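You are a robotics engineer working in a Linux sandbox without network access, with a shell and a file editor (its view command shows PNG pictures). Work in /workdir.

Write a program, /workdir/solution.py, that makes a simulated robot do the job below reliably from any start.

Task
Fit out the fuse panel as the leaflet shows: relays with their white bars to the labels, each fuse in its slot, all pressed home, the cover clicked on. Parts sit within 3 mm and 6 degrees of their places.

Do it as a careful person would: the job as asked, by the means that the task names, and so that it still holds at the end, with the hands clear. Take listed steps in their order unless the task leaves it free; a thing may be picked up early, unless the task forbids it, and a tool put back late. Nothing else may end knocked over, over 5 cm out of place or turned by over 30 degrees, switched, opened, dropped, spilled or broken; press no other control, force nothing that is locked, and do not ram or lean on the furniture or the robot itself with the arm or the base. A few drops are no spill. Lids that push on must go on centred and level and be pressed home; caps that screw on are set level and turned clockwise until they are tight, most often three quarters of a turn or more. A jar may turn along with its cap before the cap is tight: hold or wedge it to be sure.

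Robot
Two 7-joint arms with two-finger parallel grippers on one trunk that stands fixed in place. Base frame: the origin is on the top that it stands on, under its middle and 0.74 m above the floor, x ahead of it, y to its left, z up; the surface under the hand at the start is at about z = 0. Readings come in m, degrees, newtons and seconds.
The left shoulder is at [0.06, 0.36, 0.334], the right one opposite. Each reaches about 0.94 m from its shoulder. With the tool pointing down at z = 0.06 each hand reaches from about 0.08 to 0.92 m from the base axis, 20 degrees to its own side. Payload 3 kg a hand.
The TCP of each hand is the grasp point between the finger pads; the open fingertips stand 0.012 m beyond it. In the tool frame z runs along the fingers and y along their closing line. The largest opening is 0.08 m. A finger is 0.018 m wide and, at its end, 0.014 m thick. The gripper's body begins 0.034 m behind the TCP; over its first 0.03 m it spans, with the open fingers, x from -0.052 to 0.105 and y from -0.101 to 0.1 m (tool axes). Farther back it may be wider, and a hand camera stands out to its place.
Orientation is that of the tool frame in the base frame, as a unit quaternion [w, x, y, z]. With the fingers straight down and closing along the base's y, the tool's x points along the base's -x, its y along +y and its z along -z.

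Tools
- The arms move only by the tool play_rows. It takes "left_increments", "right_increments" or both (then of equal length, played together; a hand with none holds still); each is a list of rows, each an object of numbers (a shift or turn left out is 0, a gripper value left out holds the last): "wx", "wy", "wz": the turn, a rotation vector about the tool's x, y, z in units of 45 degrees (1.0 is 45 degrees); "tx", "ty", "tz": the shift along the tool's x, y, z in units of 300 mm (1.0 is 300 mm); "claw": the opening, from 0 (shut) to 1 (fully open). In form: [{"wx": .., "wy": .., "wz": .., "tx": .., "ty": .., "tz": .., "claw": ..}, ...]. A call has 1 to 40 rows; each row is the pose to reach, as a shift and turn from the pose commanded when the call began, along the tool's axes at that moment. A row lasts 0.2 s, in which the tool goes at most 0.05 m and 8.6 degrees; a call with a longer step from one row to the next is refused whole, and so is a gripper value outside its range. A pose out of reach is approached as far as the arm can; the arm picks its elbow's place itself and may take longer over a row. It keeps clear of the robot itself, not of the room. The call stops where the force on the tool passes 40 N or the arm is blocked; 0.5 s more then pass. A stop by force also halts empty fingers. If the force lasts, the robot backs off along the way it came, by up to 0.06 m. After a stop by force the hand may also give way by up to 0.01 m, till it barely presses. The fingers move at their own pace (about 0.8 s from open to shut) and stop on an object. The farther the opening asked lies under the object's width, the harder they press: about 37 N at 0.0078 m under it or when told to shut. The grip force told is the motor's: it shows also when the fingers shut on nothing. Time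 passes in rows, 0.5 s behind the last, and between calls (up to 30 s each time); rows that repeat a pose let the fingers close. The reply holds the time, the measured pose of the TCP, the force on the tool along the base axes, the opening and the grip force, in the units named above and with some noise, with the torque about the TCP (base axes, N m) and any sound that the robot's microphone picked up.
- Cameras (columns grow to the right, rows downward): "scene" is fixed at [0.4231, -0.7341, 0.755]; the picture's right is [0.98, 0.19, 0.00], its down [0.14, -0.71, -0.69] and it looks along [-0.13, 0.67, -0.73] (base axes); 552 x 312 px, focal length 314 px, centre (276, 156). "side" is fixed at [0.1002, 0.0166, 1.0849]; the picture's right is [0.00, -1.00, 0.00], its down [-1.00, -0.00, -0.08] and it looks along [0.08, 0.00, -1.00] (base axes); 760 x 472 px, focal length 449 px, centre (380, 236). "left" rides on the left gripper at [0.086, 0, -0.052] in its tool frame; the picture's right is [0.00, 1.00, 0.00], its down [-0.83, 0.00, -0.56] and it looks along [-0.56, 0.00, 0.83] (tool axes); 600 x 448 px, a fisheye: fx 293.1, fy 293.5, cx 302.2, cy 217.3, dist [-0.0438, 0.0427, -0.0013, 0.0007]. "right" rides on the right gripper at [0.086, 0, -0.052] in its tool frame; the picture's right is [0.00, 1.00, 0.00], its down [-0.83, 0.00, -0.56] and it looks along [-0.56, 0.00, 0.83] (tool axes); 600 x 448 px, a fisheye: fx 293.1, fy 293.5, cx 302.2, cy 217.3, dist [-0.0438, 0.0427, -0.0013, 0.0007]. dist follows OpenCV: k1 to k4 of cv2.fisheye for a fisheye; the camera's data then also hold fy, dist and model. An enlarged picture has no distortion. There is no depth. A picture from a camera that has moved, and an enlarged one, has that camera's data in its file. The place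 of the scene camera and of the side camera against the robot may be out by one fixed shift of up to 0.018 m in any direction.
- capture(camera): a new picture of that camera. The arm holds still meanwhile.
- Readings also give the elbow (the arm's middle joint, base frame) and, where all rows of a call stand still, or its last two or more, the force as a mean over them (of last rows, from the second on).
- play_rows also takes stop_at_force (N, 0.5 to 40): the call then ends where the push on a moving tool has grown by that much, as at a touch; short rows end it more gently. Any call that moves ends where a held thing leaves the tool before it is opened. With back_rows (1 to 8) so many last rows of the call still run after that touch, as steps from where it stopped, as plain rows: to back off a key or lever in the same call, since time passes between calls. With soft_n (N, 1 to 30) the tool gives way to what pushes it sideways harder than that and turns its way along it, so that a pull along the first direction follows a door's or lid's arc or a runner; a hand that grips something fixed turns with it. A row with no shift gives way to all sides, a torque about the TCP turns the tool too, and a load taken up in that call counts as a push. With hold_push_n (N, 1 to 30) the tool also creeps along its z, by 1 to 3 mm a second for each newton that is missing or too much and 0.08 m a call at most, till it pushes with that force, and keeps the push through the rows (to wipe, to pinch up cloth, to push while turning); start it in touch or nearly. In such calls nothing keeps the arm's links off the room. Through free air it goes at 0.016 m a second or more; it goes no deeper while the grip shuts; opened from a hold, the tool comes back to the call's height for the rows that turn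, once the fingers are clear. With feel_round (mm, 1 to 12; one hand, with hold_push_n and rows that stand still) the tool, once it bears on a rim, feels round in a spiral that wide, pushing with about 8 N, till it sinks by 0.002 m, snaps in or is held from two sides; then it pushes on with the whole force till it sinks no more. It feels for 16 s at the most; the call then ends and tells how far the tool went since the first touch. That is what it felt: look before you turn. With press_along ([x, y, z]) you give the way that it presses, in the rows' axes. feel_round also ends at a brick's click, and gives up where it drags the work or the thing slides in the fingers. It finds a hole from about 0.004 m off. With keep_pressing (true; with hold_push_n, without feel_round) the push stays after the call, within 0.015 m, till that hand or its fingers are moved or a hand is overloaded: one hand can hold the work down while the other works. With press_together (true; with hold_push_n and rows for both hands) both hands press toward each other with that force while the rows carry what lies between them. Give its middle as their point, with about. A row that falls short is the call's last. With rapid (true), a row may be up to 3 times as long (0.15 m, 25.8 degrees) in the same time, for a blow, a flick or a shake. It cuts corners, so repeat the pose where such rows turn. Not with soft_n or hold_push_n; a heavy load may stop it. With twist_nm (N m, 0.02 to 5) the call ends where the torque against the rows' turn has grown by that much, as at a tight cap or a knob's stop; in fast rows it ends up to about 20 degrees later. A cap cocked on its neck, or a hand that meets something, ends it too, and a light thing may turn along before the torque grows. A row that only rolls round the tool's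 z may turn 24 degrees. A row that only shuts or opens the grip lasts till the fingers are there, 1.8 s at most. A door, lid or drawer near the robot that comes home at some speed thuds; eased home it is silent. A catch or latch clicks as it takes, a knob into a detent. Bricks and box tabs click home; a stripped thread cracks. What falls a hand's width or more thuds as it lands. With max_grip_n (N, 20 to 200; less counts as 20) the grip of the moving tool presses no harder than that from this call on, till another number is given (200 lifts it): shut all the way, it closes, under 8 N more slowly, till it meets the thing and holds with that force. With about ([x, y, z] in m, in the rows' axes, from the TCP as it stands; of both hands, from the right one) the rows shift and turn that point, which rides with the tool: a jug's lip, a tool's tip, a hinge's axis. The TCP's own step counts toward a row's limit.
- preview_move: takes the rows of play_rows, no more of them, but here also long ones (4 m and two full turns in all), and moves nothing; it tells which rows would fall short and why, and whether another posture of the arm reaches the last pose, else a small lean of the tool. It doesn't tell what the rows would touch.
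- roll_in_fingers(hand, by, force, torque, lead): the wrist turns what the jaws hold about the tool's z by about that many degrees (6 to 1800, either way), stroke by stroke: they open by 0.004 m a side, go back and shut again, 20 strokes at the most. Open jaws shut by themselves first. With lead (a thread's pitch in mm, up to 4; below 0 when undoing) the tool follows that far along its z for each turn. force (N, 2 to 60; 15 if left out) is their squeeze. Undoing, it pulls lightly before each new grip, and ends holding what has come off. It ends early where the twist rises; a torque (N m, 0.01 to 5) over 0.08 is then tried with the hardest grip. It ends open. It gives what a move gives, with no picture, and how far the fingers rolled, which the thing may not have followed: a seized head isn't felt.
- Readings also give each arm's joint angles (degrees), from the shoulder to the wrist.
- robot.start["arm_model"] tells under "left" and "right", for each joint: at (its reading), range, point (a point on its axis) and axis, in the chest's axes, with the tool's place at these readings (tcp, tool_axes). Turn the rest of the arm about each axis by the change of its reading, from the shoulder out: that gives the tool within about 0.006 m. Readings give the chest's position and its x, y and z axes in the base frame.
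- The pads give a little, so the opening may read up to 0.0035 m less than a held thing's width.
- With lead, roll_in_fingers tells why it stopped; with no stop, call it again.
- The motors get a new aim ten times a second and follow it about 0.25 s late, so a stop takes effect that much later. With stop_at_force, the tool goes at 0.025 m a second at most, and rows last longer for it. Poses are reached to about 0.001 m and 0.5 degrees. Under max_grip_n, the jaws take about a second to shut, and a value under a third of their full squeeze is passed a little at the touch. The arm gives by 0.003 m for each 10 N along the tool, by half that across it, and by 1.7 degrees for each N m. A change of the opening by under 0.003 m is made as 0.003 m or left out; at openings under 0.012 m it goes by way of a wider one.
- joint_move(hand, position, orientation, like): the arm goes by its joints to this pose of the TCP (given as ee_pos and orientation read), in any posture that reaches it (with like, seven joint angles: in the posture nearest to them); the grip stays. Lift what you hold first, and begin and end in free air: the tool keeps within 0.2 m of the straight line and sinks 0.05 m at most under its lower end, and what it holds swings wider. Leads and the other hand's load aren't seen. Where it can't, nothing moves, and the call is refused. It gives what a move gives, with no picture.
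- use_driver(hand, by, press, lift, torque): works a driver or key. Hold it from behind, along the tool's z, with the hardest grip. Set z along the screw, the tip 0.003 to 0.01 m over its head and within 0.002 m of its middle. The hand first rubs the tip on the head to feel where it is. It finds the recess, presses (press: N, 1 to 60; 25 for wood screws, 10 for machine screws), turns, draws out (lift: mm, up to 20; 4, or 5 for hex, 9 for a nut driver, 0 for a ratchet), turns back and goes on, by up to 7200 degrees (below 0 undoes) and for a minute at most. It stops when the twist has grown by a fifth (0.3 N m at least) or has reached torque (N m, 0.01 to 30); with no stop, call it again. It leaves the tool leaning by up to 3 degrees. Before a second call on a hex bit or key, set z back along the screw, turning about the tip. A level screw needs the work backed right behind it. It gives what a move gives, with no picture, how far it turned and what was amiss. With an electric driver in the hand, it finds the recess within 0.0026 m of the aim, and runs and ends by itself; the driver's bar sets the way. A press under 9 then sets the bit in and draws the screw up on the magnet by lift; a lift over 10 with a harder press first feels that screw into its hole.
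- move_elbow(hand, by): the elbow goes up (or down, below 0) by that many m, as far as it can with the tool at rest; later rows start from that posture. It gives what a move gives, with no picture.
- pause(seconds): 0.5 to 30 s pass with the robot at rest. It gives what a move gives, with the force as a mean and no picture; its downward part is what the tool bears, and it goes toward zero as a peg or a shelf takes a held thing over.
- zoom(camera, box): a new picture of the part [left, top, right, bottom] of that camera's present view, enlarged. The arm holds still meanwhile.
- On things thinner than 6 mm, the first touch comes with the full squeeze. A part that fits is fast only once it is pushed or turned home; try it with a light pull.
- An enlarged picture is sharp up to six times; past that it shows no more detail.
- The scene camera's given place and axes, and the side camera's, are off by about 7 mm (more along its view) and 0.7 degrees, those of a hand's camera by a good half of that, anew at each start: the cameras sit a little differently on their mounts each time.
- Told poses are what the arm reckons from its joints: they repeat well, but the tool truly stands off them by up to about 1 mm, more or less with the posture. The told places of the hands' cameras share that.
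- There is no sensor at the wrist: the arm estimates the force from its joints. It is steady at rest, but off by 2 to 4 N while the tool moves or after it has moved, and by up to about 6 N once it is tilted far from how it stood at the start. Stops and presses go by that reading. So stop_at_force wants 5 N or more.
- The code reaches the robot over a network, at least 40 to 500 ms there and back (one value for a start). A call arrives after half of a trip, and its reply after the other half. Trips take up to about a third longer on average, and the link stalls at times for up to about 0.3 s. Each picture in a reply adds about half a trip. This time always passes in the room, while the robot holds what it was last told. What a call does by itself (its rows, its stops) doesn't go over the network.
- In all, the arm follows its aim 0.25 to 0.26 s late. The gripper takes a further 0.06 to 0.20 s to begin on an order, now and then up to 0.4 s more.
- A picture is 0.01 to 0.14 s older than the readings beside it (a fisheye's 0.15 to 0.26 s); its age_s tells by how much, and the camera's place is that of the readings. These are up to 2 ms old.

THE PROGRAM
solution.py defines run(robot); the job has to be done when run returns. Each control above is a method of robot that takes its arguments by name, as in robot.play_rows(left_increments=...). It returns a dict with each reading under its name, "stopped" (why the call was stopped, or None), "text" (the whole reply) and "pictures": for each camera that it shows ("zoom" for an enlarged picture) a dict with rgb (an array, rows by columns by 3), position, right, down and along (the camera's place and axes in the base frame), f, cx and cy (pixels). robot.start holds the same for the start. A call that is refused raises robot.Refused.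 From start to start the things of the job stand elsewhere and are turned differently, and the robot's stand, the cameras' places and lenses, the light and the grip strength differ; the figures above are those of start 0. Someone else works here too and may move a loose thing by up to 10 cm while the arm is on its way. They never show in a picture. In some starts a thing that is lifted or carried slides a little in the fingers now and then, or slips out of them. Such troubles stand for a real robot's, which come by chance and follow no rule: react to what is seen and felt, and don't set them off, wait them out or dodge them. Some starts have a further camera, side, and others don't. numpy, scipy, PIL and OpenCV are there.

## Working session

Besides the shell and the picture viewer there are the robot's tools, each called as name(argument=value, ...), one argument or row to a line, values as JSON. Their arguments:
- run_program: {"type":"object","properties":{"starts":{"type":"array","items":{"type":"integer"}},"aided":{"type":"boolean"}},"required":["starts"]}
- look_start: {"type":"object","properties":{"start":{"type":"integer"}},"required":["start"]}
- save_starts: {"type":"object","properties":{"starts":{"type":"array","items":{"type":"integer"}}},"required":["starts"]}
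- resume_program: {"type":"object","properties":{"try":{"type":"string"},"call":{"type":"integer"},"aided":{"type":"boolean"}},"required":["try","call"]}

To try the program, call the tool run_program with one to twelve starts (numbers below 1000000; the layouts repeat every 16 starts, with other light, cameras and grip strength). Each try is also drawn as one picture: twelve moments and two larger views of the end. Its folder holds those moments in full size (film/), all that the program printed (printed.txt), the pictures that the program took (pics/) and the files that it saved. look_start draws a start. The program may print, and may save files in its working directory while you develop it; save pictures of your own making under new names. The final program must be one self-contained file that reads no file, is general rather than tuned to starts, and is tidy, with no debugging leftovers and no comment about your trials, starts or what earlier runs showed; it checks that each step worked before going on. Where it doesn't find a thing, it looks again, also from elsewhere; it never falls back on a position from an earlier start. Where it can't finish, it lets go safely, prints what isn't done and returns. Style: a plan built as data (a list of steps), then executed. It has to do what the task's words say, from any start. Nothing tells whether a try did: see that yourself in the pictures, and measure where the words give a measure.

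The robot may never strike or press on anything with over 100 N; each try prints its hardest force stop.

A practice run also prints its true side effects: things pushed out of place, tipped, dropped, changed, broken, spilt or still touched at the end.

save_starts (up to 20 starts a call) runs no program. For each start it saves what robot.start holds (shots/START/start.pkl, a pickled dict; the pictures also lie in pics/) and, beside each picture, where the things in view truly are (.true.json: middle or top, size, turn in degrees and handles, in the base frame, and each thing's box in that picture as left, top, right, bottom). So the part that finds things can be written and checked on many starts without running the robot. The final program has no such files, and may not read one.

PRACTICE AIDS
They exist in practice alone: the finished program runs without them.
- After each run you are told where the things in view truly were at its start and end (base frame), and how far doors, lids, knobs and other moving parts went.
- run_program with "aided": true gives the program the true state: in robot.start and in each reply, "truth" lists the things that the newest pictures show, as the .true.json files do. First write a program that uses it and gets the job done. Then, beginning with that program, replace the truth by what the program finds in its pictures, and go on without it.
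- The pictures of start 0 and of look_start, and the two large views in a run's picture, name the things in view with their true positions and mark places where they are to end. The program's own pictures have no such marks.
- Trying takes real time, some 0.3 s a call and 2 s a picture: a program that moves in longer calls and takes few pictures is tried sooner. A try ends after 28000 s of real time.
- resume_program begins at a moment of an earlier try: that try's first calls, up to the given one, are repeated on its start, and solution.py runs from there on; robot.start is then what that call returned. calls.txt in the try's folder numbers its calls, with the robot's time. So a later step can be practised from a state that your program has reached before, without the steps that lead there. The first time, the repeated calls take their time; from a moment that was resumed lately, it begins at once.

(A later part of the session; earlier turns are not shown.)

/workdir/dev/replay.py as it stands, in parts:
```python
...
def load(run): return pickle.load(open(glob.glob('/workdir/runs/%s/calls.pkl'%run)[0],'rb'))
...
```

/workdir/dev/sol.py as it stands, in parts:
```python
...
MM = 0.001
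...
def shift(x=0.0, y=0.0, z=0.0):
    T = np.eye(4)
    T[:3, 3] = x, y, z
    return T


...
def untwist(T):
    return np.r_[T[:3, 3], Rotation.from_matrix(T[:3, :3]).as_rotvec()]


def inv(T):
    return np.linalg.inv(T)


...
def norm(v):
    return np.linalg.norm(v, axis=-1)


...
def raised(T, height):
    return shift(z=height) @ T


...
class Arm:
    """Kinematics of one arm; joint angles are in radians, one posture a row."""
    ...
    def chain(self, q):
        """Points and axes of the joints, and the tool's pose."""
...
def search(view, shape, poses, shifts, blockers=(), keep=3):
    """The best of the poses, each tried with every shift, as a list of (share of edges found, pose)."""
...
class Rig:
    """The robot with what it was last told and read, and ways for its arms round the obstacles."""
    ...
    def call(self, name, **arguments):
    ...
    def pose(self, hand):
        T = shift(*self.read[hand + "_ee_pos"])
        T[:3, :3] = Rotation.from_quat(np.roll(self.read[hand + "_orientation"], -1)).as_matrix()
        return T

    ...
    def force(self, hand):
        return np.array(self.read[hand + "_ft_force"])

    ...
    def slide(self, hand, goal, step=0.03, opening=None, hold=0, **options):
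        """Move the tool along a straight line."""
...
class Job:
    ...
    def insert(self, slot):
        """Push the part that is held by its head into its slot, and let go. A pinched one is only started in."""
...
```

```bash
cd /workdir; sed -n 290,318p src/60_job.py; cat dev/dbg.py; cat dev/trouble.py; cat dev/logs.py; ls dev; cat runs/024_start74/printed.txt | cut -c1-250 | tail -30
```

```text
            if part is None:
                break
            self.free(part)

    def fetch(self, kind, colour, slot):
        """Take up a part so that it can be passed on; to be pinched, if a hand across its width has no room."""
        across = inv(tool_down((0, 0, 13 * MM), 90))
        tight = kind is FUSE and all(self.best_seat(hand, kind, slot, across)[0] > HARD for hand in HANDS)
        for _ in range(5):
            self.scene.find_all_parts()
            parts = [part for part in self.scene.loose if part.kind is kind and part.colour == colour]
            for part in parts:
                part.pinched = tight
            way = cheapest(way for part in parts for way in self.ways_to_pass(part, slot))
            if way is not None:
                DEBUG("direct", None, (str(way[1]), way[2], way[0], way[3].cost))
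                return self.pick(*way[1:], BY_SIDE)
            self.free(min(parts, key=lambda part: sum(part.setbacks.values())))
        raise Trouble(f"no {colour} {kind.name} lies so that it can be passed on")

    # ---- passing from hand to hand

    def meeting_place(self):
        """Where the hands meet: low over the holder if they can, else near it."""
        def cost(place):
            poses = {hand: tool_down(place, 90 * SIDE[hand], -45) for hand in HANDS}
            efforts = [self.rig.effort(hand, [backed(pose, 0.08), pose]) for hand, pose in poses.items()]
            return 2 * norm(place[:2] - [x, y]) + sum(efforts)

import pickle as _pickle, time as _time, traceback as _tb, re as _re
_LOG=[]; _JOB=[None]; _T0=_time.time(); _OUT=open('log.txt','w'); _CALLS=[]; _SNAP=[]; _LIMIT=5000
class _Late(BaseException): pass
def _fmt(x):
    if isinstance(x,np.ndarray):
        if x.shape==(6,): return '['+' '.join('%.2f'%v for v in x*np.repeat([1000,57.3],3))+']'
        if x.ndim==1: return '['+' '.join('%.2f'%v for v in (x*1000 if np.abs(x).max()<0.03 else x))+']'
    if isinstance(x,(tuple,list)): return '('+', '.join(_fmt(v) for v in x)+')'
    if isinstance(x,(float,np.floating)): return '%.4g'%x
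    return str(x)
def DEBUG(tag,view,info,thing=None,pose=None,blockers=()):
    if tag=='step': _JOB[0]=thing
    J=_JOB[0]; t=J.rig.read.get('t',0) if J else 0
    _OUT.write('%6.1f c%d %s%s %s\n'%(t,len(_CALLS),'#%d '%len(_LOG) if view is not None else '',tag,_fmt(info))); _OUT.flush()
    if tag in('trouble','step'):
        sc=J.scene; P=lambda ps:[(p.kind.name,p.colour,p.pose,dict(p.setbacks),p.home) for p in ps]
        _SNAP.append(dict(info=info,call=len(_CALLS),read={k:v for k,v in J.rig.read.items() if k!='pictures'},aim=dict(J.rig.aim),fix=dict(J.rig.camera_fix),panel=sc.panel,holder=sc.holder,cover=sc.cover,
            lost_at=sc.lost_at,unreached=dict((h,list(v)) for h,v in J.rig.unreached.items()),surroundings=sc.surroundings,clutter=sc.clutter,loose=P(sc.loose),seated=P(sc.seated),hold=J.hold and (J.hold.hand,J.hold.part and P([J.hold.part])[0],J.hold.pose,J.hold.way)))
    if view is not None:
        shape=getattr(thing,'shape',thing); im=view.rgb.copy()
        if shape is not None:
            for p in shape.outline(view,pose,blockers)[1]: cv2.circle(im,(int(round(p[0]*16)),int(round(p[1]*16))),20,(0,255,0),-1,cv2.LINE_AA,4)
        cv2.imwrite('d%03d_%s.jpg'%(len(_LOG),tag),im[...,::-1],[cv2.IMWRITE_JPEG_QUALITY,80])
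        data={k:v for k,v in view.data.items() if k!='rgb'}
        _LOG.append(dict(tag=tag,data=data,png=cv2.imencode('.jpg',view.rgb,[cv2.IMWRITE_JPEG_QUALITY,97,cv2.IMWRITE_JPEG_SAMPLING_FACTOR,cv2.IMWRITE_JPEG_SAMPLING_FACTOR_444])[1],camera=view.camera,tool=view.tool,hand=view.hand,hand_boxes=view.hand_boxes,kind=getattr(thing,'name',None),pose=pose,blockers=list(blockers),info=_fmt(info)))
_call=Rig.call
def _logged(self,name,**a):
    if _time.time()-_T0>_LIMIT: raise _Late
    try: r=_call(self,name,**a)
    except Trouble as e: DEBUG('refused',None,str(e)[:300]); raise
    _CALLS.append((name,{k:v for k,v in a.items() if not k.endswith('increments')},r['text']))
    for line in r['text'].split('\n'):
        if line.startswith('heard') or 'short' in line or line.startswith('stopped') and 'as was asked' not in line: DEBUG('  '+name,None,line[:220])
    if name=='joint_move':
        d=np.abs(np.array(r[a['hand']+'_joint angles'])-a['like']).max()
        if d>12: DEBUG('  posture',None,(a['hand'],np.round(a['like']).tolist(),r[a['hand']+'_joint angles']))
    return r
Rig.call=_logged
_ov=Scene.overviews
def _overviews(self):
    vs=_ov(self)
    for v in vs: DEBUG('overview',v,v.hand)
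    return vs
Scene.overviews=_overviews
_run=run
def run(robot):
    try: _run(robot)
    except _Late: print('LATE')
    except Exception: _tb.print_exc(file=__import__('sys').stdout)
    finally:
        _pickle.dump(_LOG,open('log.pkl','wb')); _pickle.dump((_CALLS,_SNAP),open('calls.pkl','wb')); print('real',round(_time.time()-_T0))
"""python3 trouble.py BATCH PATTERN [back] [cols] [size]: sheet of the debug pictures just before matching troubles"""
import sys,glob,re,cv2
from sheet import sheet
b,pat=sys.argv[1:3]; back=int(sys.argv[3]) if len(sys.argv)>3 else 1
ims=[];lab=[]
for d in sorted(glob.glob('/workdir/runs/%s_start*'%b),key=lambda r:int(r.split('start')[-1])):
    last=[]
    for l in open(d+'/log.txt'):
        m=re.search(r'#(\d+) (\w+) (.*)',l)
        if m: last.append(m)
        if ' trouble ' in l and re.search(pat,l):
            print(d.split('start')[-1],l.strip()[:120])
            for m in last[-back:]:
                print('      ',m.group(0)[:150])
                ims.append(cv2.imread('%s/d%03d_%s.jpg'%(d,int(m.group(1)),m.group(2)))[...,::-1]); lab.append('%s #%s %s'%(d.split('start')[-1],m.group(1),m.group(2)))
sheet(ims[:30],'/workdir/v/a.png',int(sys.argv[4]) if len(sys.argv)>4 else 5,int(sys.argv[5]) if len(sys.argv)>5 else 380,lab)
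import sys,cv2,glob,pickle,json,numpy as np; sys.path.insert(0,'/workdir/dev')
import sol as S
from sheet import sheet
from data import draw, edge_offsets
MM=0.001
def log(run): return pickle.load(open(glob.glob('/workdir/runs/%s*/log.pkl'%run)[0],'rb'))
def lview(l):
    v=S.View({**l['data'],'rgb':cv2.imdecode(l['png'],1)},l['camera']); v.tool=l['tool']; v.hand=l['hand']; v.hand_boxes=l['hand_boxes']; return v
def f6(T): return np.round(S.untwist(T)*np.repeat([1000,57.3],3),2)
__pycache__
ba0.py
build.py
collect.py
covers.pkl
data.py
dbg.py
e_drag.py
e_prev.py
e_ref.py
e_y.py
fake.py
fix.pkl
he0.pkl
layouts.py
lib.py
logs.py
obs.pkl
overviews.pkl
parts.pkl
prevq.pkl
prevr.pkl
replay.py
sheet.py
sol.py
t_a.py
t_cal.py
t_col2.py
t_cov.py
t_cov2.py
t_cov3.py
t_dim.py
t_dim2.py
t_f2.py
t_g.py
t_g2.py
t_g3.py
t_g4.py
t_g5.py
t_g6.py
t_g7.py
t_h2.py
t_hand.py
t_id.py
t_leaf.py
t_panel.py
t_part.py
t_prev.py
t_prev2.py
t_prev3.py
t_ref.py
t_ref2.py
t_ref3.py
t_ref4.py
t_survey.py
t_w.py
trouble.py
view_old.txt
world.py
fit the yellow fuse: the yellow fuse has slid too far in the left hand
The panel is fitted out and closed.
real 2908
```

```bash
cd /workdir; grep -n -E "push|entry|in_slot|step|trouble" runs/024_start74/log.txt | cut -c1-200
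```

```text
1:   0.0 c0 step draw the hands back
2:   5.1 c4 step find the things
21: 173.8 c70 step clear the panel's edge
22: 173.8 c70 step fit the brown relay
41: 295.3 c127 entry ([0.10 -0.31], 0.003224, [-1.80 1.30 6.60], None)
42: 298.1 c128 push ([-4.70 9.90 22.40], 0.002976, 0, None)
43: 299.9 c129 push ([-3.90 11.20 28.40], 0.002576, 0, None)
44: 301.9 c130 push ([-6.40 14.30 35.20], 0.002076, 0, None)
46: 309.4 c136 #26 in_slot (0.7526, [-0.65 -2.56 3.05 -0.17 0.19 0.24])
47: 318.9 c141 push ([-6.80 12.50 26.90], 0.0053, 0, None)
48: 320.7 c142 push ([-6.60 16.90 32.80], 0.0053, 0, None)
50: 322.0 c143 push ([-0.40 -1.50 0.30], 0.0052, 0, stopped in row 3 (left hand): the force on the tool passed its limit at 41 N (the readings are from after the stop); the commanded pose is now the m
51: 325.1 c145 push ([-3.70 8.40 23.70], 0.0044, 0, None)
52: 326.7 c146 push ([-5.10 12.40 31.10], 0.0044, 0, None)
54: 328.5 c147 push ([-5.40 15.30 34.70], 0.0025, 1, None)
55: 332.0 c149 step fit the grey relay
65: 412.1 c190 entry ([0.03 0.17], 0.002893, [0.40 2.00 6.90], None)
67: 414.8 c191 push ([-3.10 8.00 18.10], 0.0007074, 1, None)
68: 420.1 c196 #32 in_slot (0.8882, [-0.38 -1.63 -0.51 -0.53 -0.20 -0.07])
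69: 420.1 c196 step fit the grey relay
95: 608.2 c278 entry ([0.43 0.11], 0.002961, [-0.10 2.20 6.30], None)
97: 611.0 c279 push ([-2.20 7.30 20.90], 0.0002386, 1, None)
98: 616.5 c284 #44 in_slot (0.8066, [-0.37 -0.51 -0.37 0.20 0.23 0.11])
99: 616.5 c284 step fit the green fuse
121: 727.0 c342 entry ([-0.20 -0.10], 0.003258, [-0.40 1.00 5.90], None)
122: 731.4 c346 #52 in_slot (0.8322, [-2.50 -0.87 4.68 0.24 -0.08 0.02])
123: 740.8 c351 push ([-2.80 5.00 25.20], 0.006, 0, None)
124: 742.6 c352 push ([-3.60 5.60 30.30], 0.0059, 0, None)
125: 744.6 c353 push ([-4.50 9.90 37.20], 0.006, 0, None)
126: 748.8 c355 push ([-1.80 6.70 25.20], 0.0056, 0, None)
127: 750.3 c356 push ([-2.60 9.00 30.70], 0.0055, 0, None)
128: 752.1 c357 push ([-3.20 10.70 38.70], 0.0052, 0, None)
129: 755.9 c360 #53 in_slot (0.8217, [-1.42 -0.73 1.70 0.16 0.08 -0.04])
130: 755.9 c360 step fit the blue fuse
150: 847.5 c410 entry ([0.61 -0.16], 0.003324, [-1.70 2.70 5.30], None)
151: 852.1 c414 #59 in_slot (0.8138, [-1.30 -1.38 9.47 0.71 0.28 0.02])
152: 861.5 c419 push ([-1.30 6.00 27.30], 0.0058, 0, None)
153: 863.3 c420 push ([-3.60 8.40 32.90], 0.0057, 0, None)
155: 864.7 c421 push ([1.10 -1.00 0.70], 0.0058, 0, stopped in row 4 (left hand): the force on the tool passed its limit at 42 N (the readings are from after the stop); the commanded pose is now the m
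157: 867.9 c423 push ([-1.10 3.40 17.70], 0.0013, 1, None)
158: 871.0 c425 step fit the yellow fuse
182: 980.2 c485 trouble fit the yellow fuse: the yellow fuse has slid too far in the left hand
199:1099.7 c547 entry ([-0.34 0.01], 0.003666, [-0.80 -0.10 4.10], None)
200:1103.6 c551 #74 in_slot (0.9183, [-0.59 -1.27 9.91 0.54 0.01 0.07])
202:1113.3 c556 push ([1.20 7.10 21.10], 0.0015, 1, None)
203:1116.5 c558 step fit the orange fuse
213:1200.5 c599 entry ([0.03 -0.14], 0.00386, [-2.70 2.10 5.80], None)
214:1205.3 c603 #80 in_slot (0.9054, [-1.39 -0.86 8.98 -0.01 0.02 -0.12])
216:1214.6 c607 push ([-1.00 3.80 18.30], 0.0012, 1, None)
217:1217.8 c609 step fit the red fuse
228:1292.5 c651 entry ([0.27 0.41], 0.003267, [-1.90 0.70 5.70], None)
230:1295.5 c652 push ([-2.50 4.70 16.10], -0.0005672, 1, None)
231:1301.3 c657 #86 in_slot (0.8515, [-0.22 -0.76 -0.42 0.12 0.17 -0.14])
232:1301.3 c657 step fit the yellow fuse
257:1508.7 c740 entry ([0.02 -0.01], 0.003798, [-0.30 0.80 5.00], None)
259:1511.7 c741 push ([-2.70 7.80 20.50], 0.0001016, 1, None)
260:1517.6 c746 #98 in_slot (0.9307, [0.13 -0.96 -0.96 0.11 0.08 -0.02])
261:1517.6 c746 step fit the green fuse
271:1594.0 c784 entry ([-0.10 -0.59], 0.003303, [-0.90 0.10 5.20], None)
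272:1597.2 c785 push ([-4.10 7.90 26.40], 0.003197, 0, None)
273:1598.9 c786 push ([-3.80 9.00 32.60], 0.002997, 0, None)
275:1600.4 c787 push ([-1.50 3.50 3.80], 0.003197, 0, stopped in row 4 (left hand): the force on the tool passed its limit at 41 N (the readings are from after the stop); the commanded pose is now the
277:1607.2 c793 #105 in_slot (0.8562, [-0.33 -0.67 4.54 0.26 -0.13 0.07])
278:1616.9 c797 push ([-4.20 7.60 29.60], 0.0053, 0, None)
279:1618.6 c798 push ([-4.80 10.00 35.80], 0.005, 0, None)
281:1619.9 c799 push ([0.00 -1.20 0.50], 0.0045, 0, stopped in row 3 (left hand): the force on the tool passed its limit at 44 N (the readings are from after the stop); the commanded pose is now the m
283:1623.1 c801 push ([-2.90 5.60 20.90], 0.0013, 1, None)
284:1626.3 c803 step fit the blue fuse
294:1700.4 c842 entry ([-0.40 0.19], 0.004563, [0.60 -0.20 4.00], None)
296:1703.4 c843 push ([-1.80 7.20 21.90], 0.0005371, 1, None)
297:1708.7 c848 #111 in_slot (0.9505, [-0.28 -0.44 0.26 -0.34 -0.29 0.11])
298:1708.7 c848 step put the cover on
306:1746.9 c868 entry ([-0.62 0.76], 0.005495, [-0.40 0.70 -0.40], None)
308:1750.6 c869 push ([-4.00 -3.50 36.00], -0.001295, 1, None)
310:1758.7 c875 step clear the hands
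```

```bash
cd /workdir; cat > dev/t_push.py <<'E'
import sys,glob,re
for d in sorted(glob.glob('/workdir/runs/%s_start*'%sys.argv[1]),key=lambda r:int(r.split('start')[-1])):
    print('==',d.split('/')[-1]); cur=''; out=[]
    for l in open(d+'/log.txt'):
        m=re.search(r' step (.*)',l)
        if m:
            if out: print('  %-8s'%cur,' | '.join(out))
            out=[]; w=m.group(1).split(); cur=w[-2][:3]+' '+w[-1][:3]
        m=re.search(r'push \(\[(.*?)\], (\S+), (\d), (.*)',l)
        if m:
            f=[float(x) for x in m.group(1).split()]; st=re.search(r'limit at (\d+)',m.group(4))
            out.append('%s%.0f,%.0f,%.0f h%.1f%s'%('STOP%s '%st.group(1) if st else '',*f,float(m.group(2))*1000,'*' if m.group(3)!='0' else ''))
    if out: print('  %-8s'%cur,' | '.join(out))
E
python3 dev/t_push.py 024 | awk '/==/ || /\|/ || /cov/'
```

```text
== 024_start64
  cov on   -7,14,24 h0.6*
== 024_start66
  cov on   -6,-8,27 h0.3*
== 024_start67
  bro rel  -1,7,18 h1.1 | -0,8,23 h0.6*
  gre fus  -1,4,18 h2.4 | -2,6,23 h1.7 | -3,8,24 h-2.1*
  yel fus  -1,5,22 h3.9 | -2,8,29 h3.6 | -2,7,33 h2.1 | -3,7,26 h5.1 | -4,9,32 h5.1 | -6,11,39 h5.0
  ora fus  -2,4,20 h2.6 | -3,4,20 h-1.4*
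  red fus  -2,6,22 h2.8 | -4,8,28 h2.6 | -4,7,33 h1.5 | -5,6,26 h5.0 | -6,10,35 h4.9 | STOP43 1,-1,0 h5.1 | -4,3,18 h1.2*
  gre fus  -4,5,26 h3.4 | -6,6,33 h3.1 | STOP43 -2,2,3 h3.7 | -4,8,29 h5.5 | -6,9,35 h5.3 | STOP44 0,1,-1 h4.8 | -4,7,26 h4.7 | -6,10,35 h4.6 | -3,7,34 h0.9*
  cov on   STOP48 -0,0,-3 h-0.2*
== 024_start68
  cov on   STOP50 1,2,2 h-0.5
== 024_start70
  bro rel  -1,7,17 h1.8 | -2,9,21 h-0.3*
  gre fus  0,5,21 h3.6 | 2,2,19 h-1.1*
  blu fus  -2,6,19 h2.8 | -3,6,20 h-1.2*
  yel fus  -1,8,21 h2.5 | -1,4,20 h-1.6*
  red fus  -3,8,26 h3.3 | -2,8,25 h-0.5*
  cov on   STOP54 -1,-0,-2 h-0.2*
== 024_start71
  bro rel  -4,6,20 h1.1 | -6,9,27 h-0.3*
  cov on   -2,-7,26 h-1.4*
== 024_start72
  cov on   -10,6,28 h1.1*
== 024_start73
  cov on   -5,-7,26 h-0.9*
== 024_start74
  bro rel  -5,10,22 h3.0 | -4,11,28 h2.6 | -6,14,35 h2.1 | -7,12,27 h5.3 | -7,17,33 h5.3 | STOP41 -0,-2,0 h5.2 | -4,8,24 h4.4 | -5,12,31 h4.4 | -5,15,35 h2.5*
  gre fus  -3,5,25 h6.0 | -4,6,30 h5.9 | -4,10,37 h6.0 | -2,7,25 h5.6 | -3,9,31 h5.5 | -3,11,39 h5.2
  blu fus  -1,6,27 h5.8 | -4,8,33 h5.7 | STOP42 1,-1,1 h5.8 | -1,3,18 h1.3*
  gre fus  -4,8,26 h3.2 | -4,9,33 h3.0 | STOP41 -2,4,4 h3.2 | -4,8,30 h5.3 | -5,10,36 h5.0 | STOP44 0,-1,0 h4.5 | -3,6,21 h1.3*
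  cov on   -4,-4,36 h-1.3*
== 024_start75
  bro rel  -4,10,19 h1.8 | -5,12,25 h0.9*
  gre rel  -5,10,21 h1.5 | -6,13,25 h-0.1*
  blu fus  -2,8,22 h2.7 | -2,6,21 h-1.3*
  cov on   STOP44 3,-2,4 h-0.7*
== 024_start77
  blu fus  -1,7,26 h3.2 | -2,6,31 h2.6 | -2,9,35 h0.6 | -2,7,27 h5.2 | -3,11,36 h5.1 | STOP42 1,1,2 h4.7 | -2,5,20 h1.5*
  blu fus  0,9,33 h3.3 | STOP40 2,4,4 h3.5 | -2,2,20 h-0.7*
  cov on   -7,-4,30 h-0.1*
== 024_start78
  cov on   STOP40 0,-3,1 h-0.4*
```

```bash
cd /workdir; python3 dev/t_push.py 024 | awk '/==/{printf "\n%s: ",$2; next} !/\|/ && !/cov/ {printf "%s %s %s; ",substr($2,1,1),$3,$4}'; python3 - <<'E'
import pickle
c,s=pickle.load(open('/workdir/runs/024_start74/calls.pkl','rb'))
for k in (129,142,146,352,420): print(k,c[k][0],c[k][1],c[k][2][:900].replace('\n',' ; '),'\n')
E
```

```text
024_start64: r -3,7,21 h0.3*; r -7,6,24 h0.3*; r -7,7,28 h0.6*; f -2,5,21 h0.2*; f -3,3,22 h-0.4*; f -3,8,23 h0.1*; f -3,4,21 h-0.4*; f -4,4,22 h-0.7*; f -6,5,24 h-0.7*; f -4,7,25 h-0.5*; f -4,-10,33 h0.9*; 
024_start66: r -6,7,22 h1.2*; r -5,6,21 h0.3*; r -4,6,23 h0.2*; f -0,4,36 h-1.6*; f -3,8,23 h0.2*; f -4,-1,18 h-1.1*; f -2,0,19 h-0.9*; f -4,2,18 h-0.9*; f -4,3,23 h-0.3*; f -5,3,23 h-0.6*; f -4,3,26 h-0.7*; 
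024_start67: r -1,8,16 h-0.2*; r -2,8,19 h0.1*; f -0,5,13 h-0.9*; f -2,2,17 h-0.1*; f -1,2,18 h-0.3*; 
024_start68: r -4,8,21 h0.1*; r -4,7,21 h0.6*; r -7,2,30 h-0.4*; f -4,7,21 h-0.4*; f -3,5,19 h-0.4*; f -2,4,20 h-0.3*; f -2,6,20 h-0.9*; f -3,7,20 h-0.7*; f -4,3,19 h-0.6*; f -2,3,22 h-0.7*; f -3,7,24 h-0.3*; 
024_start70: r -1,9,18 h-0.2*; r -2,7,18 h0.3*; f -2,4,15 h0.1*; f 0,0,15 h-1.5*; f -1,0,14 h-0.9*; f -4,6,20 h-0.1*; 
024_start71: r -4,9,23 h0.8*; r -3,8,25 h0.3*; f -0,6,17 h-0.8*; f -0,4,17 h-0.7*; f -2,6,21 h-0.4*; f -4,1,20 h-0.7*; f -3,3,20 h-0.2*; f STOP40 1,0,2; f -4,3,24 h-0.8*; f -3,3,25 h-0.4*; 
024_start72: r -6,6,26 h-0.1*; r -4,3,29 h0.1*; r -5,4,31 h-0.1*; f -3,4,25 h0.1*; f -4,-9,29 h-0.5*; f -3,1,23 h-0.9*; f -6,4,29 h-0.2*; f -3,2,26 h-0.8*; f -6,4,30 h-0.6*; f -5,0,35 h-0.6*; f 1,1,30 h-1.0*; 
024_start73: r -6,9,19 h-0.1*; r -4,8,20 h-0.2*; r -6,-0,34 h0.2*; f -2,4,16 h-0.6*; f -3,4,18 h-1.0*; f -4,3,16 h-0.9*; f -2,6,19 h-0.5*; f -1,5,17 h-0.9*; f -4,5,20 h-0.3*; f -2,6,22 h-0.2*; f -7,7,23 h-0.6*; 
024_start74: r -3,8,18 h0.7*; r -2,7,21 h0.2*; f 1,7,21 h1.5*; f -1,4,18 h1.2*; f -2,5,16 h-0.6*; f -3,8,20 h0.1*; f -2,7,22 h0.5*; 
024_start75: r -5,9,20 h0.9*; f -2,5,16 h-0.9*; f -1,2,14 h-0.3*; f -2,2,15 h-0.8*; f STOP40 -1,0,2; f -6,6,20 h-0.4*; f -2,6,17 h-0.6*; f -6,9,21 h0.2*; 
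024_start77: r STOP42 -1,1,3; r -2,-5,26 h-0.6*; r -3,8,23 h0.4*; f 0,3,17 h-0.7*; f -1,6,20 h-0.8*; f -1,2,20 h-0.9*; f -0,4,21 h-0.3*; f -2,3,20 h-1.0*; f -1,6,23 h-0.4*; 
024_start78: r 0,8,18 h0.8*; r -4,10,19 h-0.6*; r -1,8,20 h0.3*; f -1,4,15 h-0.9*; f -0,2,15 h-1.1*; f -0,4,16 h-1.5*; f -1,8,19 h-0.5*; f -2,6,20 h-0.6*; f -2,5,22 h-0.4*; f -2,6,19 h-0.4*; f 1,4,20 h-0.4*; 129 play_rows {} t: 301.9 ; left_ee_pos: [0.2909, -0.3335, 0.0608] ; left_orientation: [-0.023, 0.708, 0.705, 0.024] ; left_ft_force: [-6.4, 14.3, 35.2] ; left_mean force: [-6.39, 14.45, 35.31] ; left_moment: [0.3, 0.11, 0.09] ; left_opening: 0.0273 ; left_grip_force: 37.3 ; left_joint angles: [59.7, 56.3, 17.2, 73.7, -18.9, 56.4, -9.1] ; left_elbow: [0.194, 0.0831, 0.4441] ; right_ee_pos: [0.2724, -0.7604, 0.4566] ; right_orientation: [0.005, -0.256, 0.967, -0.008] ; right_ft_force: [-1.3, -0.8, 0.8] ; right_mean force: [-1.39, -0.73, 0.81] ; right_moment: [0.34, -0.12, -0.11] ; right_opening: 0.0403 ; right_grip_force: 0.0 ; right_joint angles: [27.8, -60.3, -56.3, 117.4, -47.9, 100.7, -50.8] ; right_elbow: [-0.131, -0.5381, 0.53] ; left joints allow a turn about the tool's z of: [210.0, -150.0] ; chest position: [-0.0002, 0.0002, 0.3341] ; chest axes: [[1.0, 0.0, 0.0003], [0.0, 1.0, -0.0004], [-0.0003, 0.0004, 1.0]] 

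142 play_rows {} t: 322.0 ; left_ee_pos: [0.2906, -0.3304, 0.0765] ; left_orientation: [-0.003, 0.706, 0.708, 0.002] ; left_ft_force: [-0.4, -1.5, 0.3] ; left_moment: [0.1, -0.09, -0.03] ; left_opening: 0.0 ; left_grip_force: 0.1 ; left_joint angles: [57.8, 52.3, 18.1, 79.6, -18.4, 51.4, -8.9] ; left_elbow: [0.197, 0.0938, 0.465] ; right_ee_pos: [0.2726, -0.7605, 0.4562] ; right_orientation: [0.005, -0.256, 0.967, -0.007] ; right_ft_force: [-1.3, -0.5, 0.8] ; right_moment: [0.3, -0.14, -0.11] ; right_opening: 0.0403 ; right_grip_force: 0.1 ; right_joint angles: [27.8, -60.3, -56.3, 117.4, -47.9, 100.6, -50.8] ; right_elbow: [-0.131, -0.5381, 0.53] ; left joints allow a turn about the tool's z of: [210.0, -150.0] ; chest position: [-0.0001, 0.0001, 0.3341] ; chest axes: [[1.0, 0.0, 0.0], [0.0, 1.0, 0.0], [0.0, 0.0, 1.0]] ; stops so far: 1, the hardest at 41 N ; stopped in row 3 (left hand): the force on the tool passed its limit at 41 N (the read 

146 play_rows {} t: 328.5 ; left_ee_pos: [0.2906, -0.3309, 0.0738] ; left_orientation: [0.0, 0.706, 0.708, 0.001] ; left_ft_force: [-5.4, 15.3, 34.7] ; left_mean force: [-5.44, 15.18, 34.6] ; left_moment: [0.64, 0.15, 0.05] ; left_opening: 0.0 ; left_grip_force: 0.1 ; left_joint angles: [57.9, 52.5, 18.0, 79.8, -18.6, 50.7, -8.7] ; left_elbow: [0.1971, 0.0943, 0.4638] ; right_ee_pos: [0.2724, -0.7604, 0.4566] ; right_orientation: [0.005, -0.256, 0.967, -0.008] ; right_ft_force: [-1.5, -0.6, 0.6] ; right_mean force: [-1.42, -0.32, 0.74] ; right_moment: [0.32, -0.16, -0.1] ; right_opening: 0.0403 ; right_grip_force: 0.0 ; right_joint angles: [27.8, -60.3, -56.3, 117.4, -47.9, 100.6, -50.8] ; right_elbow: [-0.131, -0.5381, 0.53] ; left joints allow a turn about the tool's z of: [210.0, -150.0] ; chest position: [-0.0002, 0.0002, 0.3341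] ; chest axes: [[1.0, 0.0, 0.0003], [0.0, 1.0, -0.0004], [-0.0003, 0.0004, 1.0]] ; heard: snap ; stops so far: 1, the  

352 play_rows {} t: 744.6 ; left_ee_pos: [0.2375, -0.3537, 0.0723] ; left_orientation: [0.004, 1.0, 0.002, 0.0] ; left_ft_force: [-4.5, 9.9, 37.2] ; left_mean force: [-4.54, 9.94, 37.23] ; left_moment: [0.4, 0.06, -0.05] ; left_opening: 0.0 ; left_grip_force: 28.9 ; left_joint angles: [62.0, 53.9, 18.8, 77.8, -19.4, 50.9, -94.1] ; left_elbow: [0.1779, 0.081, 0.457] ; right_ee_pos: [0.2724, -0.7606, 0.4566] ; right_orientation: [0.002, -0.256, 0.967, -0.006] ; right_ft_force: [0.3, 0.0, -1.1] ; right_mean force: [0.27, 0.08, -1.09] ; right_moment: [0.06, 0.0, -0.25] ; right_opening: 0.0409 ; right_grip_force: 0.1 ; right_joint angles: [27.9, -60.1, -56.4, 117.2, -47.8, 100.9, -50.8] ; right_elbow: [-0.1302, -0.5379, 0.5311] ; left joints allow a turn about the tool's z of: [40.0, -50.0] ; chest position: [-0.0002, 0.0002, 0.3341] ; chest axes: [[1.0, 0.0, 0.0003], [0.0, 1.0, -0.0004], [-0.0003, 0.0004, 1.0]] ; stops so far: 1, the hardest at 41 N 

420 play_rows {} t: 864.7 ; left_ee_pos: [0.2371, -0.3304, 0.0721] ; left_orientation: [0.004, 1.0, 0.001, 0.003] ; left_ft_force: [1.1, -1.0, 0.7] ; left_moment: [0.04, 0.18, -0.05] ; left_opening: 0.0 ; left_grip_force: 0.1 ; left_joint angles: [63.4, 49.0, 15.1, 85.9, -15.8, 46.7, -95.6] ; left_elbow: [0.1711, 0.09, 0.4811] ; right_ee_pos: [0.2721, -0.7605, 0.4564] ; right_orientation: [0.003, -0.252, 0.968, -0.007] ; right_ft_force: [-0.8, 0.7, 0.0] ; right_moment: [0.03, 0.11, 0.08] ; right_opening: 0.0409 ; right_grip_force: 0.0 ; right_joint angles: [27.8, -60.2, -56.3, 117.4, -47.9, 100.8, -50.4] ; right_elbow: [-0.1311, -0.5379, 0.5307] ; left joints allow a turn about the tool's z of: [40.0, -60.0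] ; chest position: [-0.0001, 0.0001, 0.3341] ; chest axes: [[1.0, 0.0, 0.0], [0.0, 1.0, 0.0], [0.0, 0.0, 1.0]] ; stops so far: 2, the hardest at 42 N ; stopped in row 4 (left hand): the force on the tool passed its limit at 42 N (the readings 
```

```bash
cd /workdir; cat dev/build.py; cat dev/e_drag.py | head -50; cat dev/replay.py; cat src/10*
```

```text
import glob,sys
def source(upto='99'): return ''.join(open(f).read() for f in sorted(glob.glob('/workdir/src/*.py')) if f.split('/')[-1][:2]<=upto)
if __name__=='__main__':
    open('/workdir/dev/sol.py','w').write(source())
    if len(sys.argv)>1: open('/workdir/solution.py','w').write(source()+('' if sys.argv[1]=='final' else '\n'+open(sys.argv[1]).read()))
def DEBUG(*a): pass
_call=Rig.call
def _logged(self,name,**a):
    try: r=_call(self,name,**a)
    except Trouble as e: print('   REF',a.get('hand'),np.round(a.get('like',0)).tolist(),str(e)[:250]); raise
    if name=='joint_move': print('   jm',r['t'],a['hand'],np.round(a['position'],2).tolist(),np.round(a['like']).tolist(),np.round(r[a['hand']+'_joint angles']).tolist(),r['stopped'],r[a['hand']+'_ft_force'] if r['stopped'] else '')
    elif name=='preview_move': print('   pv',r['text'][:160].replace('\n',' '))
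    elif r['stopped']: print('   ',name,r['stopped'])
    return r
Rig.call=_logged
def run(robot):
    job=Job(robot); rig=job.rig; job.draw_back()
    job.scene.surroundings=[box((620,900),(-900,900),(0,280))]; job.scene.panel=shift(0.31,-0.07,0.033); job.scene.holder=shift(0.335,0.18,0.018)
    def truth(hand,place):
        r=rig.call('capture',camera=hand); T=r['truth']; T=T['things'] if isinstance(T,dict) else T
        t=min((t for t in T if t['name'].endswith(('fuse','relay'))),key=lambda t:norm(np.array(t['centre'][:2])-place[:2]))
        return np.array(t['centre']),t.get('yaw'),t['name']
    def test(hand,place,top,yaw,tilt,depth,pull,off=(0,0)):
        tool=tool_down((place[0]+off[0],place[1]+off[1],top+tip_drop(tilt)),yaw,tilt)
        rig.travel(hand,[raised(tool,HOVER),tool]); rig.grip(hand,0); a=truth(hand,place)
        rig.slide(hand,raised(tool,0.03),0.02,hold=2); f0=rig.force(hand)
        rig.slide(hand,raised(tool,-depth),0.004,hold=3); f1=rig.force(hand); z=rig.pose(hand)[2,3]-tool[2,3]
        r=rig.slide(hand,shift(*pull)@rig.aim[hand],0.004,hold=2); f2=rig.force(hand); at=rig.pose(hand)[:3,3]-tool[:3,3]
        rig.slide(hand,raised(rig.aim[hand],HOVER),0.014); b=truth(hand,place+np.array(pull))
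        print(a[2],'yaw',yaw,'tilt',tilt,'depth',depth,'pull',pull,'F',f0,f1,f2,'z %.4f'%z,at.round(4),r['stopped'],'MOVED',(b[0]-a[0]).round(4),a[1],b[1],flush=True)
        return place+(b[0]-a[0])*[1,1,0]
    rig.park('left'); p=np.array([0.1743,-0.0836,0])
    p=test('right',p,0.009,0,0,0.0015,(0,0.04,0))
    p=test('right',p,0.009,0,0,0.003,(0,-0.04,0))
    p=test('right',p,0.009,0,20,0.002,(0,0.04,0),(0.007,0))
    p=test('right',p,0.009,180,30,0.002,(0,-0.04,0),(0.006,0))
    p=np.array([0.4531,-0.0101,0])
    p=test('right',p,0.009,180,0,0.002,(0,-0.05,0))
    p=test('right',p,0.009,90,25,0.002,(0,0.04,0),(0,-0.003))
    rig.park('right'); p=np.array([0.2861,0.3577,0])
    p=test('left',p,0.028,90,0,0.002,(0.05,0,0))
    p=test('left',p,0.028,90,0,0.002,(0,-0.03,0))
    p=test('left',p,0.028,180,25,0.002,(0.04,0,0),(0.003,0))
import sys,pickle,glob; sys.path.insert(0,'/workdir/dev')
import numpy as np, sol as S
from collections import Counter
class Refused(Exception): pass
class Stub:
    Refused=Refused
    def __init__(s,start): s.start=start; s.asked=[]
    def joint_move(s,**a): s.asked.append(a); raise Refused('stub')
    def play_rows(s,**a): raise Refused('stub rows')
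def load(run): return pickle.load(open(glob.glob('/workdir/runs/%s/calls.pkl'%run)[0],'rb'))
def restore(run,sn):
    n=int(run.split('start')[-1]); R=Stub(pickle.load(open(f'/workdir/shots/{n%16}/start.pkl','rb')))
    S.DEBUG=lambda *a:None
    J=S.Job(R); sc=J.scene; J.rig.read=dict(sn['read']); J.rig.aim=dict(sn['aim']); J.rig.camera_fix=sn['fix']
    for k in('panel','holder','cover','surroundings','clutter'): setattr(sc,k,sn[k])
    def P(p):
        x=S.Part({'fuse':S.FUSE,'relay':S.RELAY}[p[0]],p[2],p[1]); x.setbacks=Counter(p[3]); x.home=p[4]; return x
    sc.loose=[P(p) for p in sn['loose']]; sc.seated=[P(p) for p in sn['seated']]
    if sn['hold']: h=sn['hold']; J.take_hold(S.Hold(h[0],h[1] and P(h[1]),h[2],h[3]))
    return J,R
# ---------------------------------------------------------------- poses and boxes

def shift(x=0.0, y=0.0, z=0.0):
    T = np.eye(4)
    T[:3, 3] = x, y, z
    return T


def turn(axis, degrees):
    T = np.eye(4)
    T[:3, :3] = Rotation.from_euler(axis, degrees, degrees=True).as_matrix()
    return T


def twist(v):
    """The pose for a shift v[:3] (m) and a rotation vector v[3:] (rad)."""
    T = shift(*v[:3])
    T[:3, :3] = Rotation.from_rotvec(v[3:]).as_matrix()
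    return T


def untwist(T):
    return np.r_[T[:3, 3], Rotation.from_matrix(T[:3, :3]).as_rotvec()]


def inv(T):
    return np.linalg.inv(T)


def apply(T, points):
    return np.asarray(points, float) @ np.swapaxes(T[..., :3, :3], -1, -2) + (
        T[:3, 3] if T.ndim == 2 else T[..., None, :3, 3])


def norm(v):
    return np.linalg.norm(v, axis=-1)


def heading(v):
    return np.degrees(np.arctan2(v[1], v[0]))


def raised(T, height):
    return shift(z=height) @ T


def backed(tool, distance):
    return tool @ shift(z=-distance)


def rotation_of(T):
    return shift(*-T[:3, 3]) @ T


def spun(T, degrees, axis="z"):
    """The pose turned about an axis of the outer frame through its own origin."""
    return shift(*T[:3, 3]) @ turn(axis, degrees) @ rotation_of(T)


def tipped(T, angles):
    """The pose tipped by each of these angles toward every side."""
    return [spun(spun(spun(T, -yaw), angle, "x"), yaw) for angle in angles for yaw in range(0, 360, 45)]


def alike(a, b, distance, degrees):
    way = untwist(inv(a) @ b)
    return norm(way[:3]) < distance and np.degrees(norm(way[3:])) < degrees


def levelled(T, z):
    return shift(*T[:2, 3], z) @ turn("z", heading(T[:3, 0]))


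def tool_down(place, yaw, tilt=0.0):
    """Fingers down, the camera's side (tool x) toward yaw; a positive tilt raises the camera."""
    return shift(*place) @ turn("z", yaw) @ turn("x", 180) @ turn("y", tilt)


def box(x, y, z, T=np.eye(4)):
    """A box from its three ranges (mm) in frame T, as (pose of its middle, half sizes)."""
    ends = np.array([x, y, z], float) * MM
    return T @ shift(*ends.mean(1)), (ends[:, 1] - ends[:, 0]) / 2


def placed(T, boxes):
    return [(T @ middle, half) for middle, half in boxes]


def grown(boxes, margin):
    return [(middle, half + margin) for middle, half in boxes]


def corners(one_box):
    middle, half = one_box
    return apply(middle, np.array(list(itertools.product((-1, 1), repeat=3))) * half)


def distance_to(boxes, points):
    """Signed distance of each point to the nearest box."""
    best = np.full(points.shape[:-1], np.inf)
    for middle, half in boxes:
        over = np.abs((points - middle[:3, 3]) @ middle[:3, :3]) - half
        best = np.minimum(best, norm(np.maximum(over, 0)) + np.minimum(over.max(-1), 0))
    return best


def near(boxes, points, reach):
    return [b for b in boxes if distance_to([b], points).min() < reach]


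def hidden(boxes, eye, points):
    """Which points have a box between them and the eye."""
    out = np.zeros(len(points), bool)
    for middle, half in boxes:
        start = (eye - middle[:3, 3]) @ middle[:3, :3]
        way = (points - eye) @ middle[:3, :3] + 1e-12
        a, b = (-half - start) / way, (half - start) / way
        enter, leave = np.minimum(a, b).max(1), np.maximum(a, b).min(1)
        out |= (enter < leave) & (leave > 0) & (enter < 1)
    return out
```

```bash
cd /workdir; sed -n 345,353p runs/024_start74/calls.txt | cut -c1-200; cat > dev/e_push.py <<'E'
def DEBUG(*a): pass
def run(robot):
    robot.start.setdefault('pictures',{}); robot.start['pictures']={'left':None,'right':None}
    rig=Rig(robot,lambda:[]); hand='left'
    rig.call('pause',seconds=0.5); rig.aim[hand]=rig.pose(hand); home=raised(rig.pose(hand),-15*MM)
    def show(tag,r): print(tag,rig.force(hand),rig.read[hand+'_moment'],(untwist(inv(home)@rig.pose(hand))[3:]*57.3).round(2),((rig.pose(hand)-home)[:3,3]*1000).round(1),rig.snaps,r['stopped'],flush=True)
    show('free',rig.read)
    u=np.array([0.06,0.36,0])-home[:3,3]*[1,1,0]; u/=norm(u); print(u)
    for side in (0,1,2,3,4):
        show('b6 side %d'%side,rig.slide(hand,shift(*u*side*MM)@raised(home,-4*MM),0.002,hold=3))
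    rig.slide(hand,raised(home,15*MM),0.004,hold=2)
    for beyond in (2,4,6,8,10,12,14,16):
        show('slant %d'%beyond,rig.slide(hand,shift(*u*0.2*(beyond+5)*MM)@raised(home,-beyond*MM),0.002,hold=3))
        if rig.snaps: break
    rig.slide(hand,raised(home,15*MM),0.004,hold=2)
E
python3 dev/build.py dev/e_push.py
```

```text
345 731.4 s play_rows
346 731.6 s zoom
347 734.1 s joint_move
348 734.4 s preview_move
349 735.7 s play_rows
350 737.1 s play_rows
351 740.8 s play_rows
352 742.6 s play_rows
353 744.6 s play_rows
```

resume_program(
  try="024_start74",
  call=350,
  aided=true,
)

```text
start 74: the program ran to its end; ended at 751 s after 12 calls; force stops 1, the hardest at 43 N; side effects: none; picture: runs/025_start74/film.png
truly, at the start (base frame, m): blue fuse middle [0.105, -0.169, 0.004], turned 81.0 degrees; green fuse middle [0.347, 0.116, 0.004], turned -177.0 degrees; yellow fuse middle [0.182, -0.187, 0.004], turned 128.0 degrees; red fuse middle [0.092, 0.102, 0.004], turned -156.0 degrees; orange fuse middle [0.525, 0.091, 0.004], turned 114.0 degrees; yellow fuse middle [0.43, -0.171, 0.004], turned -34.0 degrees; blue fuse middle [0.141, -0.107, 0.004], turned -57.0 degrees; green fuse middle [0.451, -0.328, 0.004], turned 5.0 degrees; grey relay middle [0.08, -0.226, 0.014], turned -41.0 degrees; grey relay middle [0.449, 0.0, 0.014], turned 107.0 degrees; brown relay middle [0.399, 0.013, 0.014], turned -96.0 degrees; clear fuse panel cover middle [0.203, -0.605, 0.03], turned -58.0 degrees; fuse panel leaflet middle [0.605, -0.194, 0.133], turned -96.0 degrees; wooden fuse holder middle [0.285, -0.02, 0.009], turned -90.0 degrees
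truly, at the end (base frame, m): blue fuse middle [0.298, -0.014, 0.022], turned 12.0 degrees; green fuse middle [0.347, 0.116, 0.004], turned -177.0 degrees; yellow fuse middle [0.182, -0.187, 0.004], turned 128.0 degrees; red fuse middle [0.092, 0.102, 0.004], turned -156.0 degrees; orange fuse middle [0.525, 0.091, 0.004], turned 114.0 degrees; yellow fuse middle [0.43, -0.171, 0.004], turned -34.0 degrees; blue fuse middle [0.141, -0.107, 0.004], turned -57.0 degrees; green fuse middle [0.238, -0.35, 0.038], turned 90.0 degrees; grey relay middle [0.291, -0.21, 0.042], turned -91.0 degrees; grey relay middle [0.291, -0.27, 0.042], turned -90.0 degrees; brown relay middle [0.291, -0.331, 0.042], turned -90.0 degrees; clear fuse panel cover middle [0.203, -0.605, 0.03], turned -58.0 degrees; wooden fuse holder middle [0.285, -0.02, 0.009], turned -90.0 degrees; fuse panel leaflet middle [0.605, -0.194, 0.133], turned -96.0 degrees
free [-0.4 -2.  -0.3] [0.09, 0.13, 0.07] [-0. -0.  0.] [ 0.  0. 15.] 0 None
[-0.24231065  0.97019872  0.        ]
b6 side 0 [-3.7  3.1 16.5] [-0.08, 0.02, 0.02] [-0.23 -0.   -0.  ] [ 0.2 -1.7  6. ] 0 None
b6 side 1 [-3.2  2.8 17.2] [-0.07, 0.03, -0.05] [-0.23 -0.    0.11] [ 0.2 -1.5  5.7] 0 None
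b6 side 2 [-3.6  2.  16.9] [0.02, -0.21, -0.07] [-0.34  0.11  0.  ] [-0.1 -0.6  5.5] 0 None
b6 side 3 [-2.5  1.4 14.5] [-0.12, 0.04, -0.05] [-0.46  0.11  0.  ] [-0.1  0.3  5.5] 0 None
b6 side 4 [-2.7  0.  15.3] [-0.15, -0.01, -0.02] [-0.57  0.11  0.  ] [-0.1  0.7  5.5] 0 None
slant 2 [-1.6  0.6 12.9] [0.13, 0.02, 0.21] [-0.23  0.11  0.  ] [ 0.6 -0.4  5.4] 0 None
slant 4 [-0.9  0.8 16. ] [0.15, 0.02, 0.2] [-0.34  0.11  0.  ] [ 0.6 -0.4  5.4] 0 None
slant 6 [-1.2  2.2 18.6] [0.04, 0.12, 0.11] [-0.34  0.11  0.  ] [ 0.6 -0.8  5.1] 0 None
slant 8 [-0.6  2.5 16. ] [0.1, 0.12, 0.12] [-0.34  0.11  0.  ] [0.5 0.4 1.3] 1 None
```

```bash
cd /workdir; cat > dev/t_give.py <<'E'
import sys,glob,re,pickle,numpy as np; sys.path.insert(0,'/workdir/dev')
import sol as S
from scipy.optimize import nnls
st=pickle.load(open('/workdir/shots/0/start.pkl','rb')); arms={h:S.Arm(st['arm_model'][h],np.array(st['chest position'])) for h in S.HANDS}
def val(t,k):
    m=re.search(k+r': (\[.*?\])',t); return np.array(eval(m.group(1))) if m else None
rows=[]
for d in sorted(glob.glob('/workdir/runs/024_start*')):
    calls,_=pickle.load(open(d+'/calls.pkl','rb')); prev=-9; k=0
    for l in open(d+'/log.txt'):
        m=re.search(r'c(\d+) push \(\[(.*?)\], (\S+), (\d), (.*)',l)
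        if not m: continue
        c=int(m.group(1)); k=k+1 if c==prev+1 else 0; prev=c
        if 'stopped' in m.group(5): continue
        t=calls[c-1][2]; f=np.array([float(x) for x in m.group(2).split()])
        hand=min(S.HANDS,key=lambda h:np.abs(val(t,h+'_ft_force')-f).sum())
        j=c-2
        while j>c-8 and abs(val(calls[j][2],hand+'_ft_force')[2])>2.5: j-=1
        if j==c-8 or calls[j][0]!='play_rows' or np.abs(val(calls[j][2],hand+'_ee_pos')-val(t,hand+'_ee_pos'))[2]>0.02: continue
        ref=calls[j][2]; dx=val(t,hand+'_ee_pos')-val(ref,hand+'_ee_pos'); dx[2]=float(m.group(3))+[8.5e-3,12e-3,16e-3][k]
        q=np.radians(val(t,hand+'_joint angles')); p,a,T=arms[hand].chain(q[None])
        J=np.concatenate([np.cross(a,T[:,None,:3,3]-p),a],2)[0]
        rows.append((hand,q,J,np.r_[val(t,hand+'_ft_force'),val(t,hand+'_moment')],dx,T[0,:3,3]))
print(len(rows))
A=np.vstack([(J[:,:3]*(J@W)[:,None]).T for _,_,J,W,dx,_ in rows]); b=np.concatenate([r[4] for r in rows])
c,_=nnls(A,b); print('stiffness',(1/np.maximum(c,1e-9)).round(0),'rms mm',(A@c-b).reshape(-1,3).std(0)*1000,(A@c-b).reshape(-1,3).mean(0)*1000)
for name,cc in (('fit',c),('equal',np.ones(7)),('4/3',np.array([1,1,1,1,3,3,3.]))):
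    s=(A@cc)@b/((A@cc)@(A@cc)); print(name,1/s,'rms',((A@cc*s-b).reshape(-1,3)**2).mean(0)**.5*1000)
    for r in rows[::len(rows)//6]:
        J=r[2]; g=J[:,:3].T@(s*cc*J[:,2]); print('   ',r[0],r[5].round(2),(g*1e4).round(1),(g[:2]/g[2]).round(2),'F',r[3][:3],'d',(r[4]*1e3).round(1))
E
OMP_NUM_THREADS=1 python3 dev/t_give.py
```

```text
Traceback (most recent call last):
  File "/workdir/dev/t_give.py", line 18, in <module>
    while j>c-8 and abs(val(calls[j][2],hand+'_ft_force')[2])>2.5: j-=1
                        ~~~~~~~~~~~~~~~~~~~~~~~~~~~~~~~~~^^^
TypeError: 'NoneType' object is not subscriptable
```

```bash
cd /workdir; sed -i "s/while j>c-8 and abs(val(calls\[j\]\[2\],hand+'_ft_force')\[2\])>2.5/while j>c-8 and (calls[j][0]!='play_rows' or abs(val(calls[j][2],hand+'_ft_force')[2])>2.5)/" dev/t_give.py; OMP_NUM_THREADS=1 python3 dev/t_give.py
```

```text
180
stiffness [1.000e+09 7.990e+02 1.229e+03 1.000e+09 1.740e+02 3.716e+03 1.000e+09] rms mm [0.72560058 1.25490197 2.08902063] [ 0.99188579 -2.24575227 -2.10072759]
fit 1.0000000000000007 rms [1.22895631 2.57258279 2.96261095]
    left [ 0.34 -0.13  0.06] [ 0.6 -1.3  2.8] [ 0.2  -0.45] F [-2.9  7.  20.9] d [ 0.3 -0.6  8.8]
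    left [ 0.29 -0.31  0.06] [ 0.9 -2.2  6.1] [ 0.14 -0.36] F [-1.9  7.6 28.6] d [ 0.5 -2.2 15.6]
    left [ 0.29 -0.13  0.05] [ 0.6 -1.3  2.8] [ 0.2  -0.49] F [-3.5  3.  18.7] d [ 0.1 -0.9  7.9]
    left [ 0.34 -0.03  0.06] [ 0.5 -1.2  2.2] [ 0.24 -0.55] F [-5.5  5.6 26.2] d [ 0.3 -0.3  8.4]
    left [ 0.29 -0.33  0.07] [ 0.6 -2.3  6.4] [ 0.09 -0.35] F [-5.4 15.3 34.7] d [ 0.  -0.8 18.5]
    left [ 0.29 -0.28  0.06] [ 0.9 -2.2  5.6] [ 0.15 -0.39] F [-1.5  2.  15.3] d [-0.2 -1.5  7.7]
equal 1135.0174751236857 rms [1.69289903 3.38049506 3.41165527]
    left [ 0.34 -0.13  0.06] [ 1.2 -2.1  3. ] [ 0.39 -0.72] F [-2.9  7.  20.9] d [ 0.3 -0.6  8.8]
    left [ 0.29 -0.31  0.06] [ 1.1 -3.2  5.9] [ 0.18 -0.54] F [-1.9  7.6 28.6] d [ 0.5 -2.2 15.6]
    left [ 0.29 -0.13  0.05] [ 1.  -2.3  2.9] [ 0.34 -0.81] F [-3.5  3.  18.7] d [ 0.1 -0.9  7.9]
    left [ 0.34 -0.03  0.06] [ 1.2 -2.1  2.3] [ 0.5  -0.89] F [-5.5  5.6 26.2] d [ 0.3 -0.3  8.4]
    left [ 0.29 -0.33  0.07] [ 1.  -3.   6.2] [ 0.17 -0.49] F [-5.4 15.3 34.7] d [ 0.  -0.8 18.5]
    left [ 0.29 -0.28  0.06] [ 1.1 -3.1  5.4] [ 0.2  -0.58] F [-1.5  2.  15.3] d [-0.2 -1.5  7.7]
4/3 1151.663972261384 rms [1.7278384  3.4267202  3.41944369]
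    left [ 0.34 -0.13  0.06] [ 1.1 -2.4  3. ] [ 0.38 -0.78] F [-2.9  7.  20.9] d [ 0.3 -0.6  8.8]
    left [ 0.29 -0.31  0.06] [ 1.2 -3.4  5.9] [ 0.2  -0.57] F [-1.9  7.6 28.6] d [ 0.5 -2.2 15.6]
    left [ 0.29 -0.13  0.05] [ 1.2 -2.5  3. ] [ 0.4  -0.84] F [-3.5  3.  18.7] d [ 0.1 -0.9  7.9]
    left [ 0.34 -0.03  0.06] [ 1.4 -2.2  2.4] [ 0.57 -0.92] F [-5.5  5.6 26.2] d [ 0.3 -0.3  8.4]
    left [ 0.29 -0.33  0.07] [ 1.1 -3.3  6.2] [ 0.17 -0.53] F [-5.4 15.3 34.7] d [ 0.  -0.8 18.5]
    left [ 0.29 -0.28  0.06] [ 1.2 -3.4  5.5] [ 0.23 -0.61] F [-1.5  2.  15.3] d [-0.2 -1.5  7.7]
```

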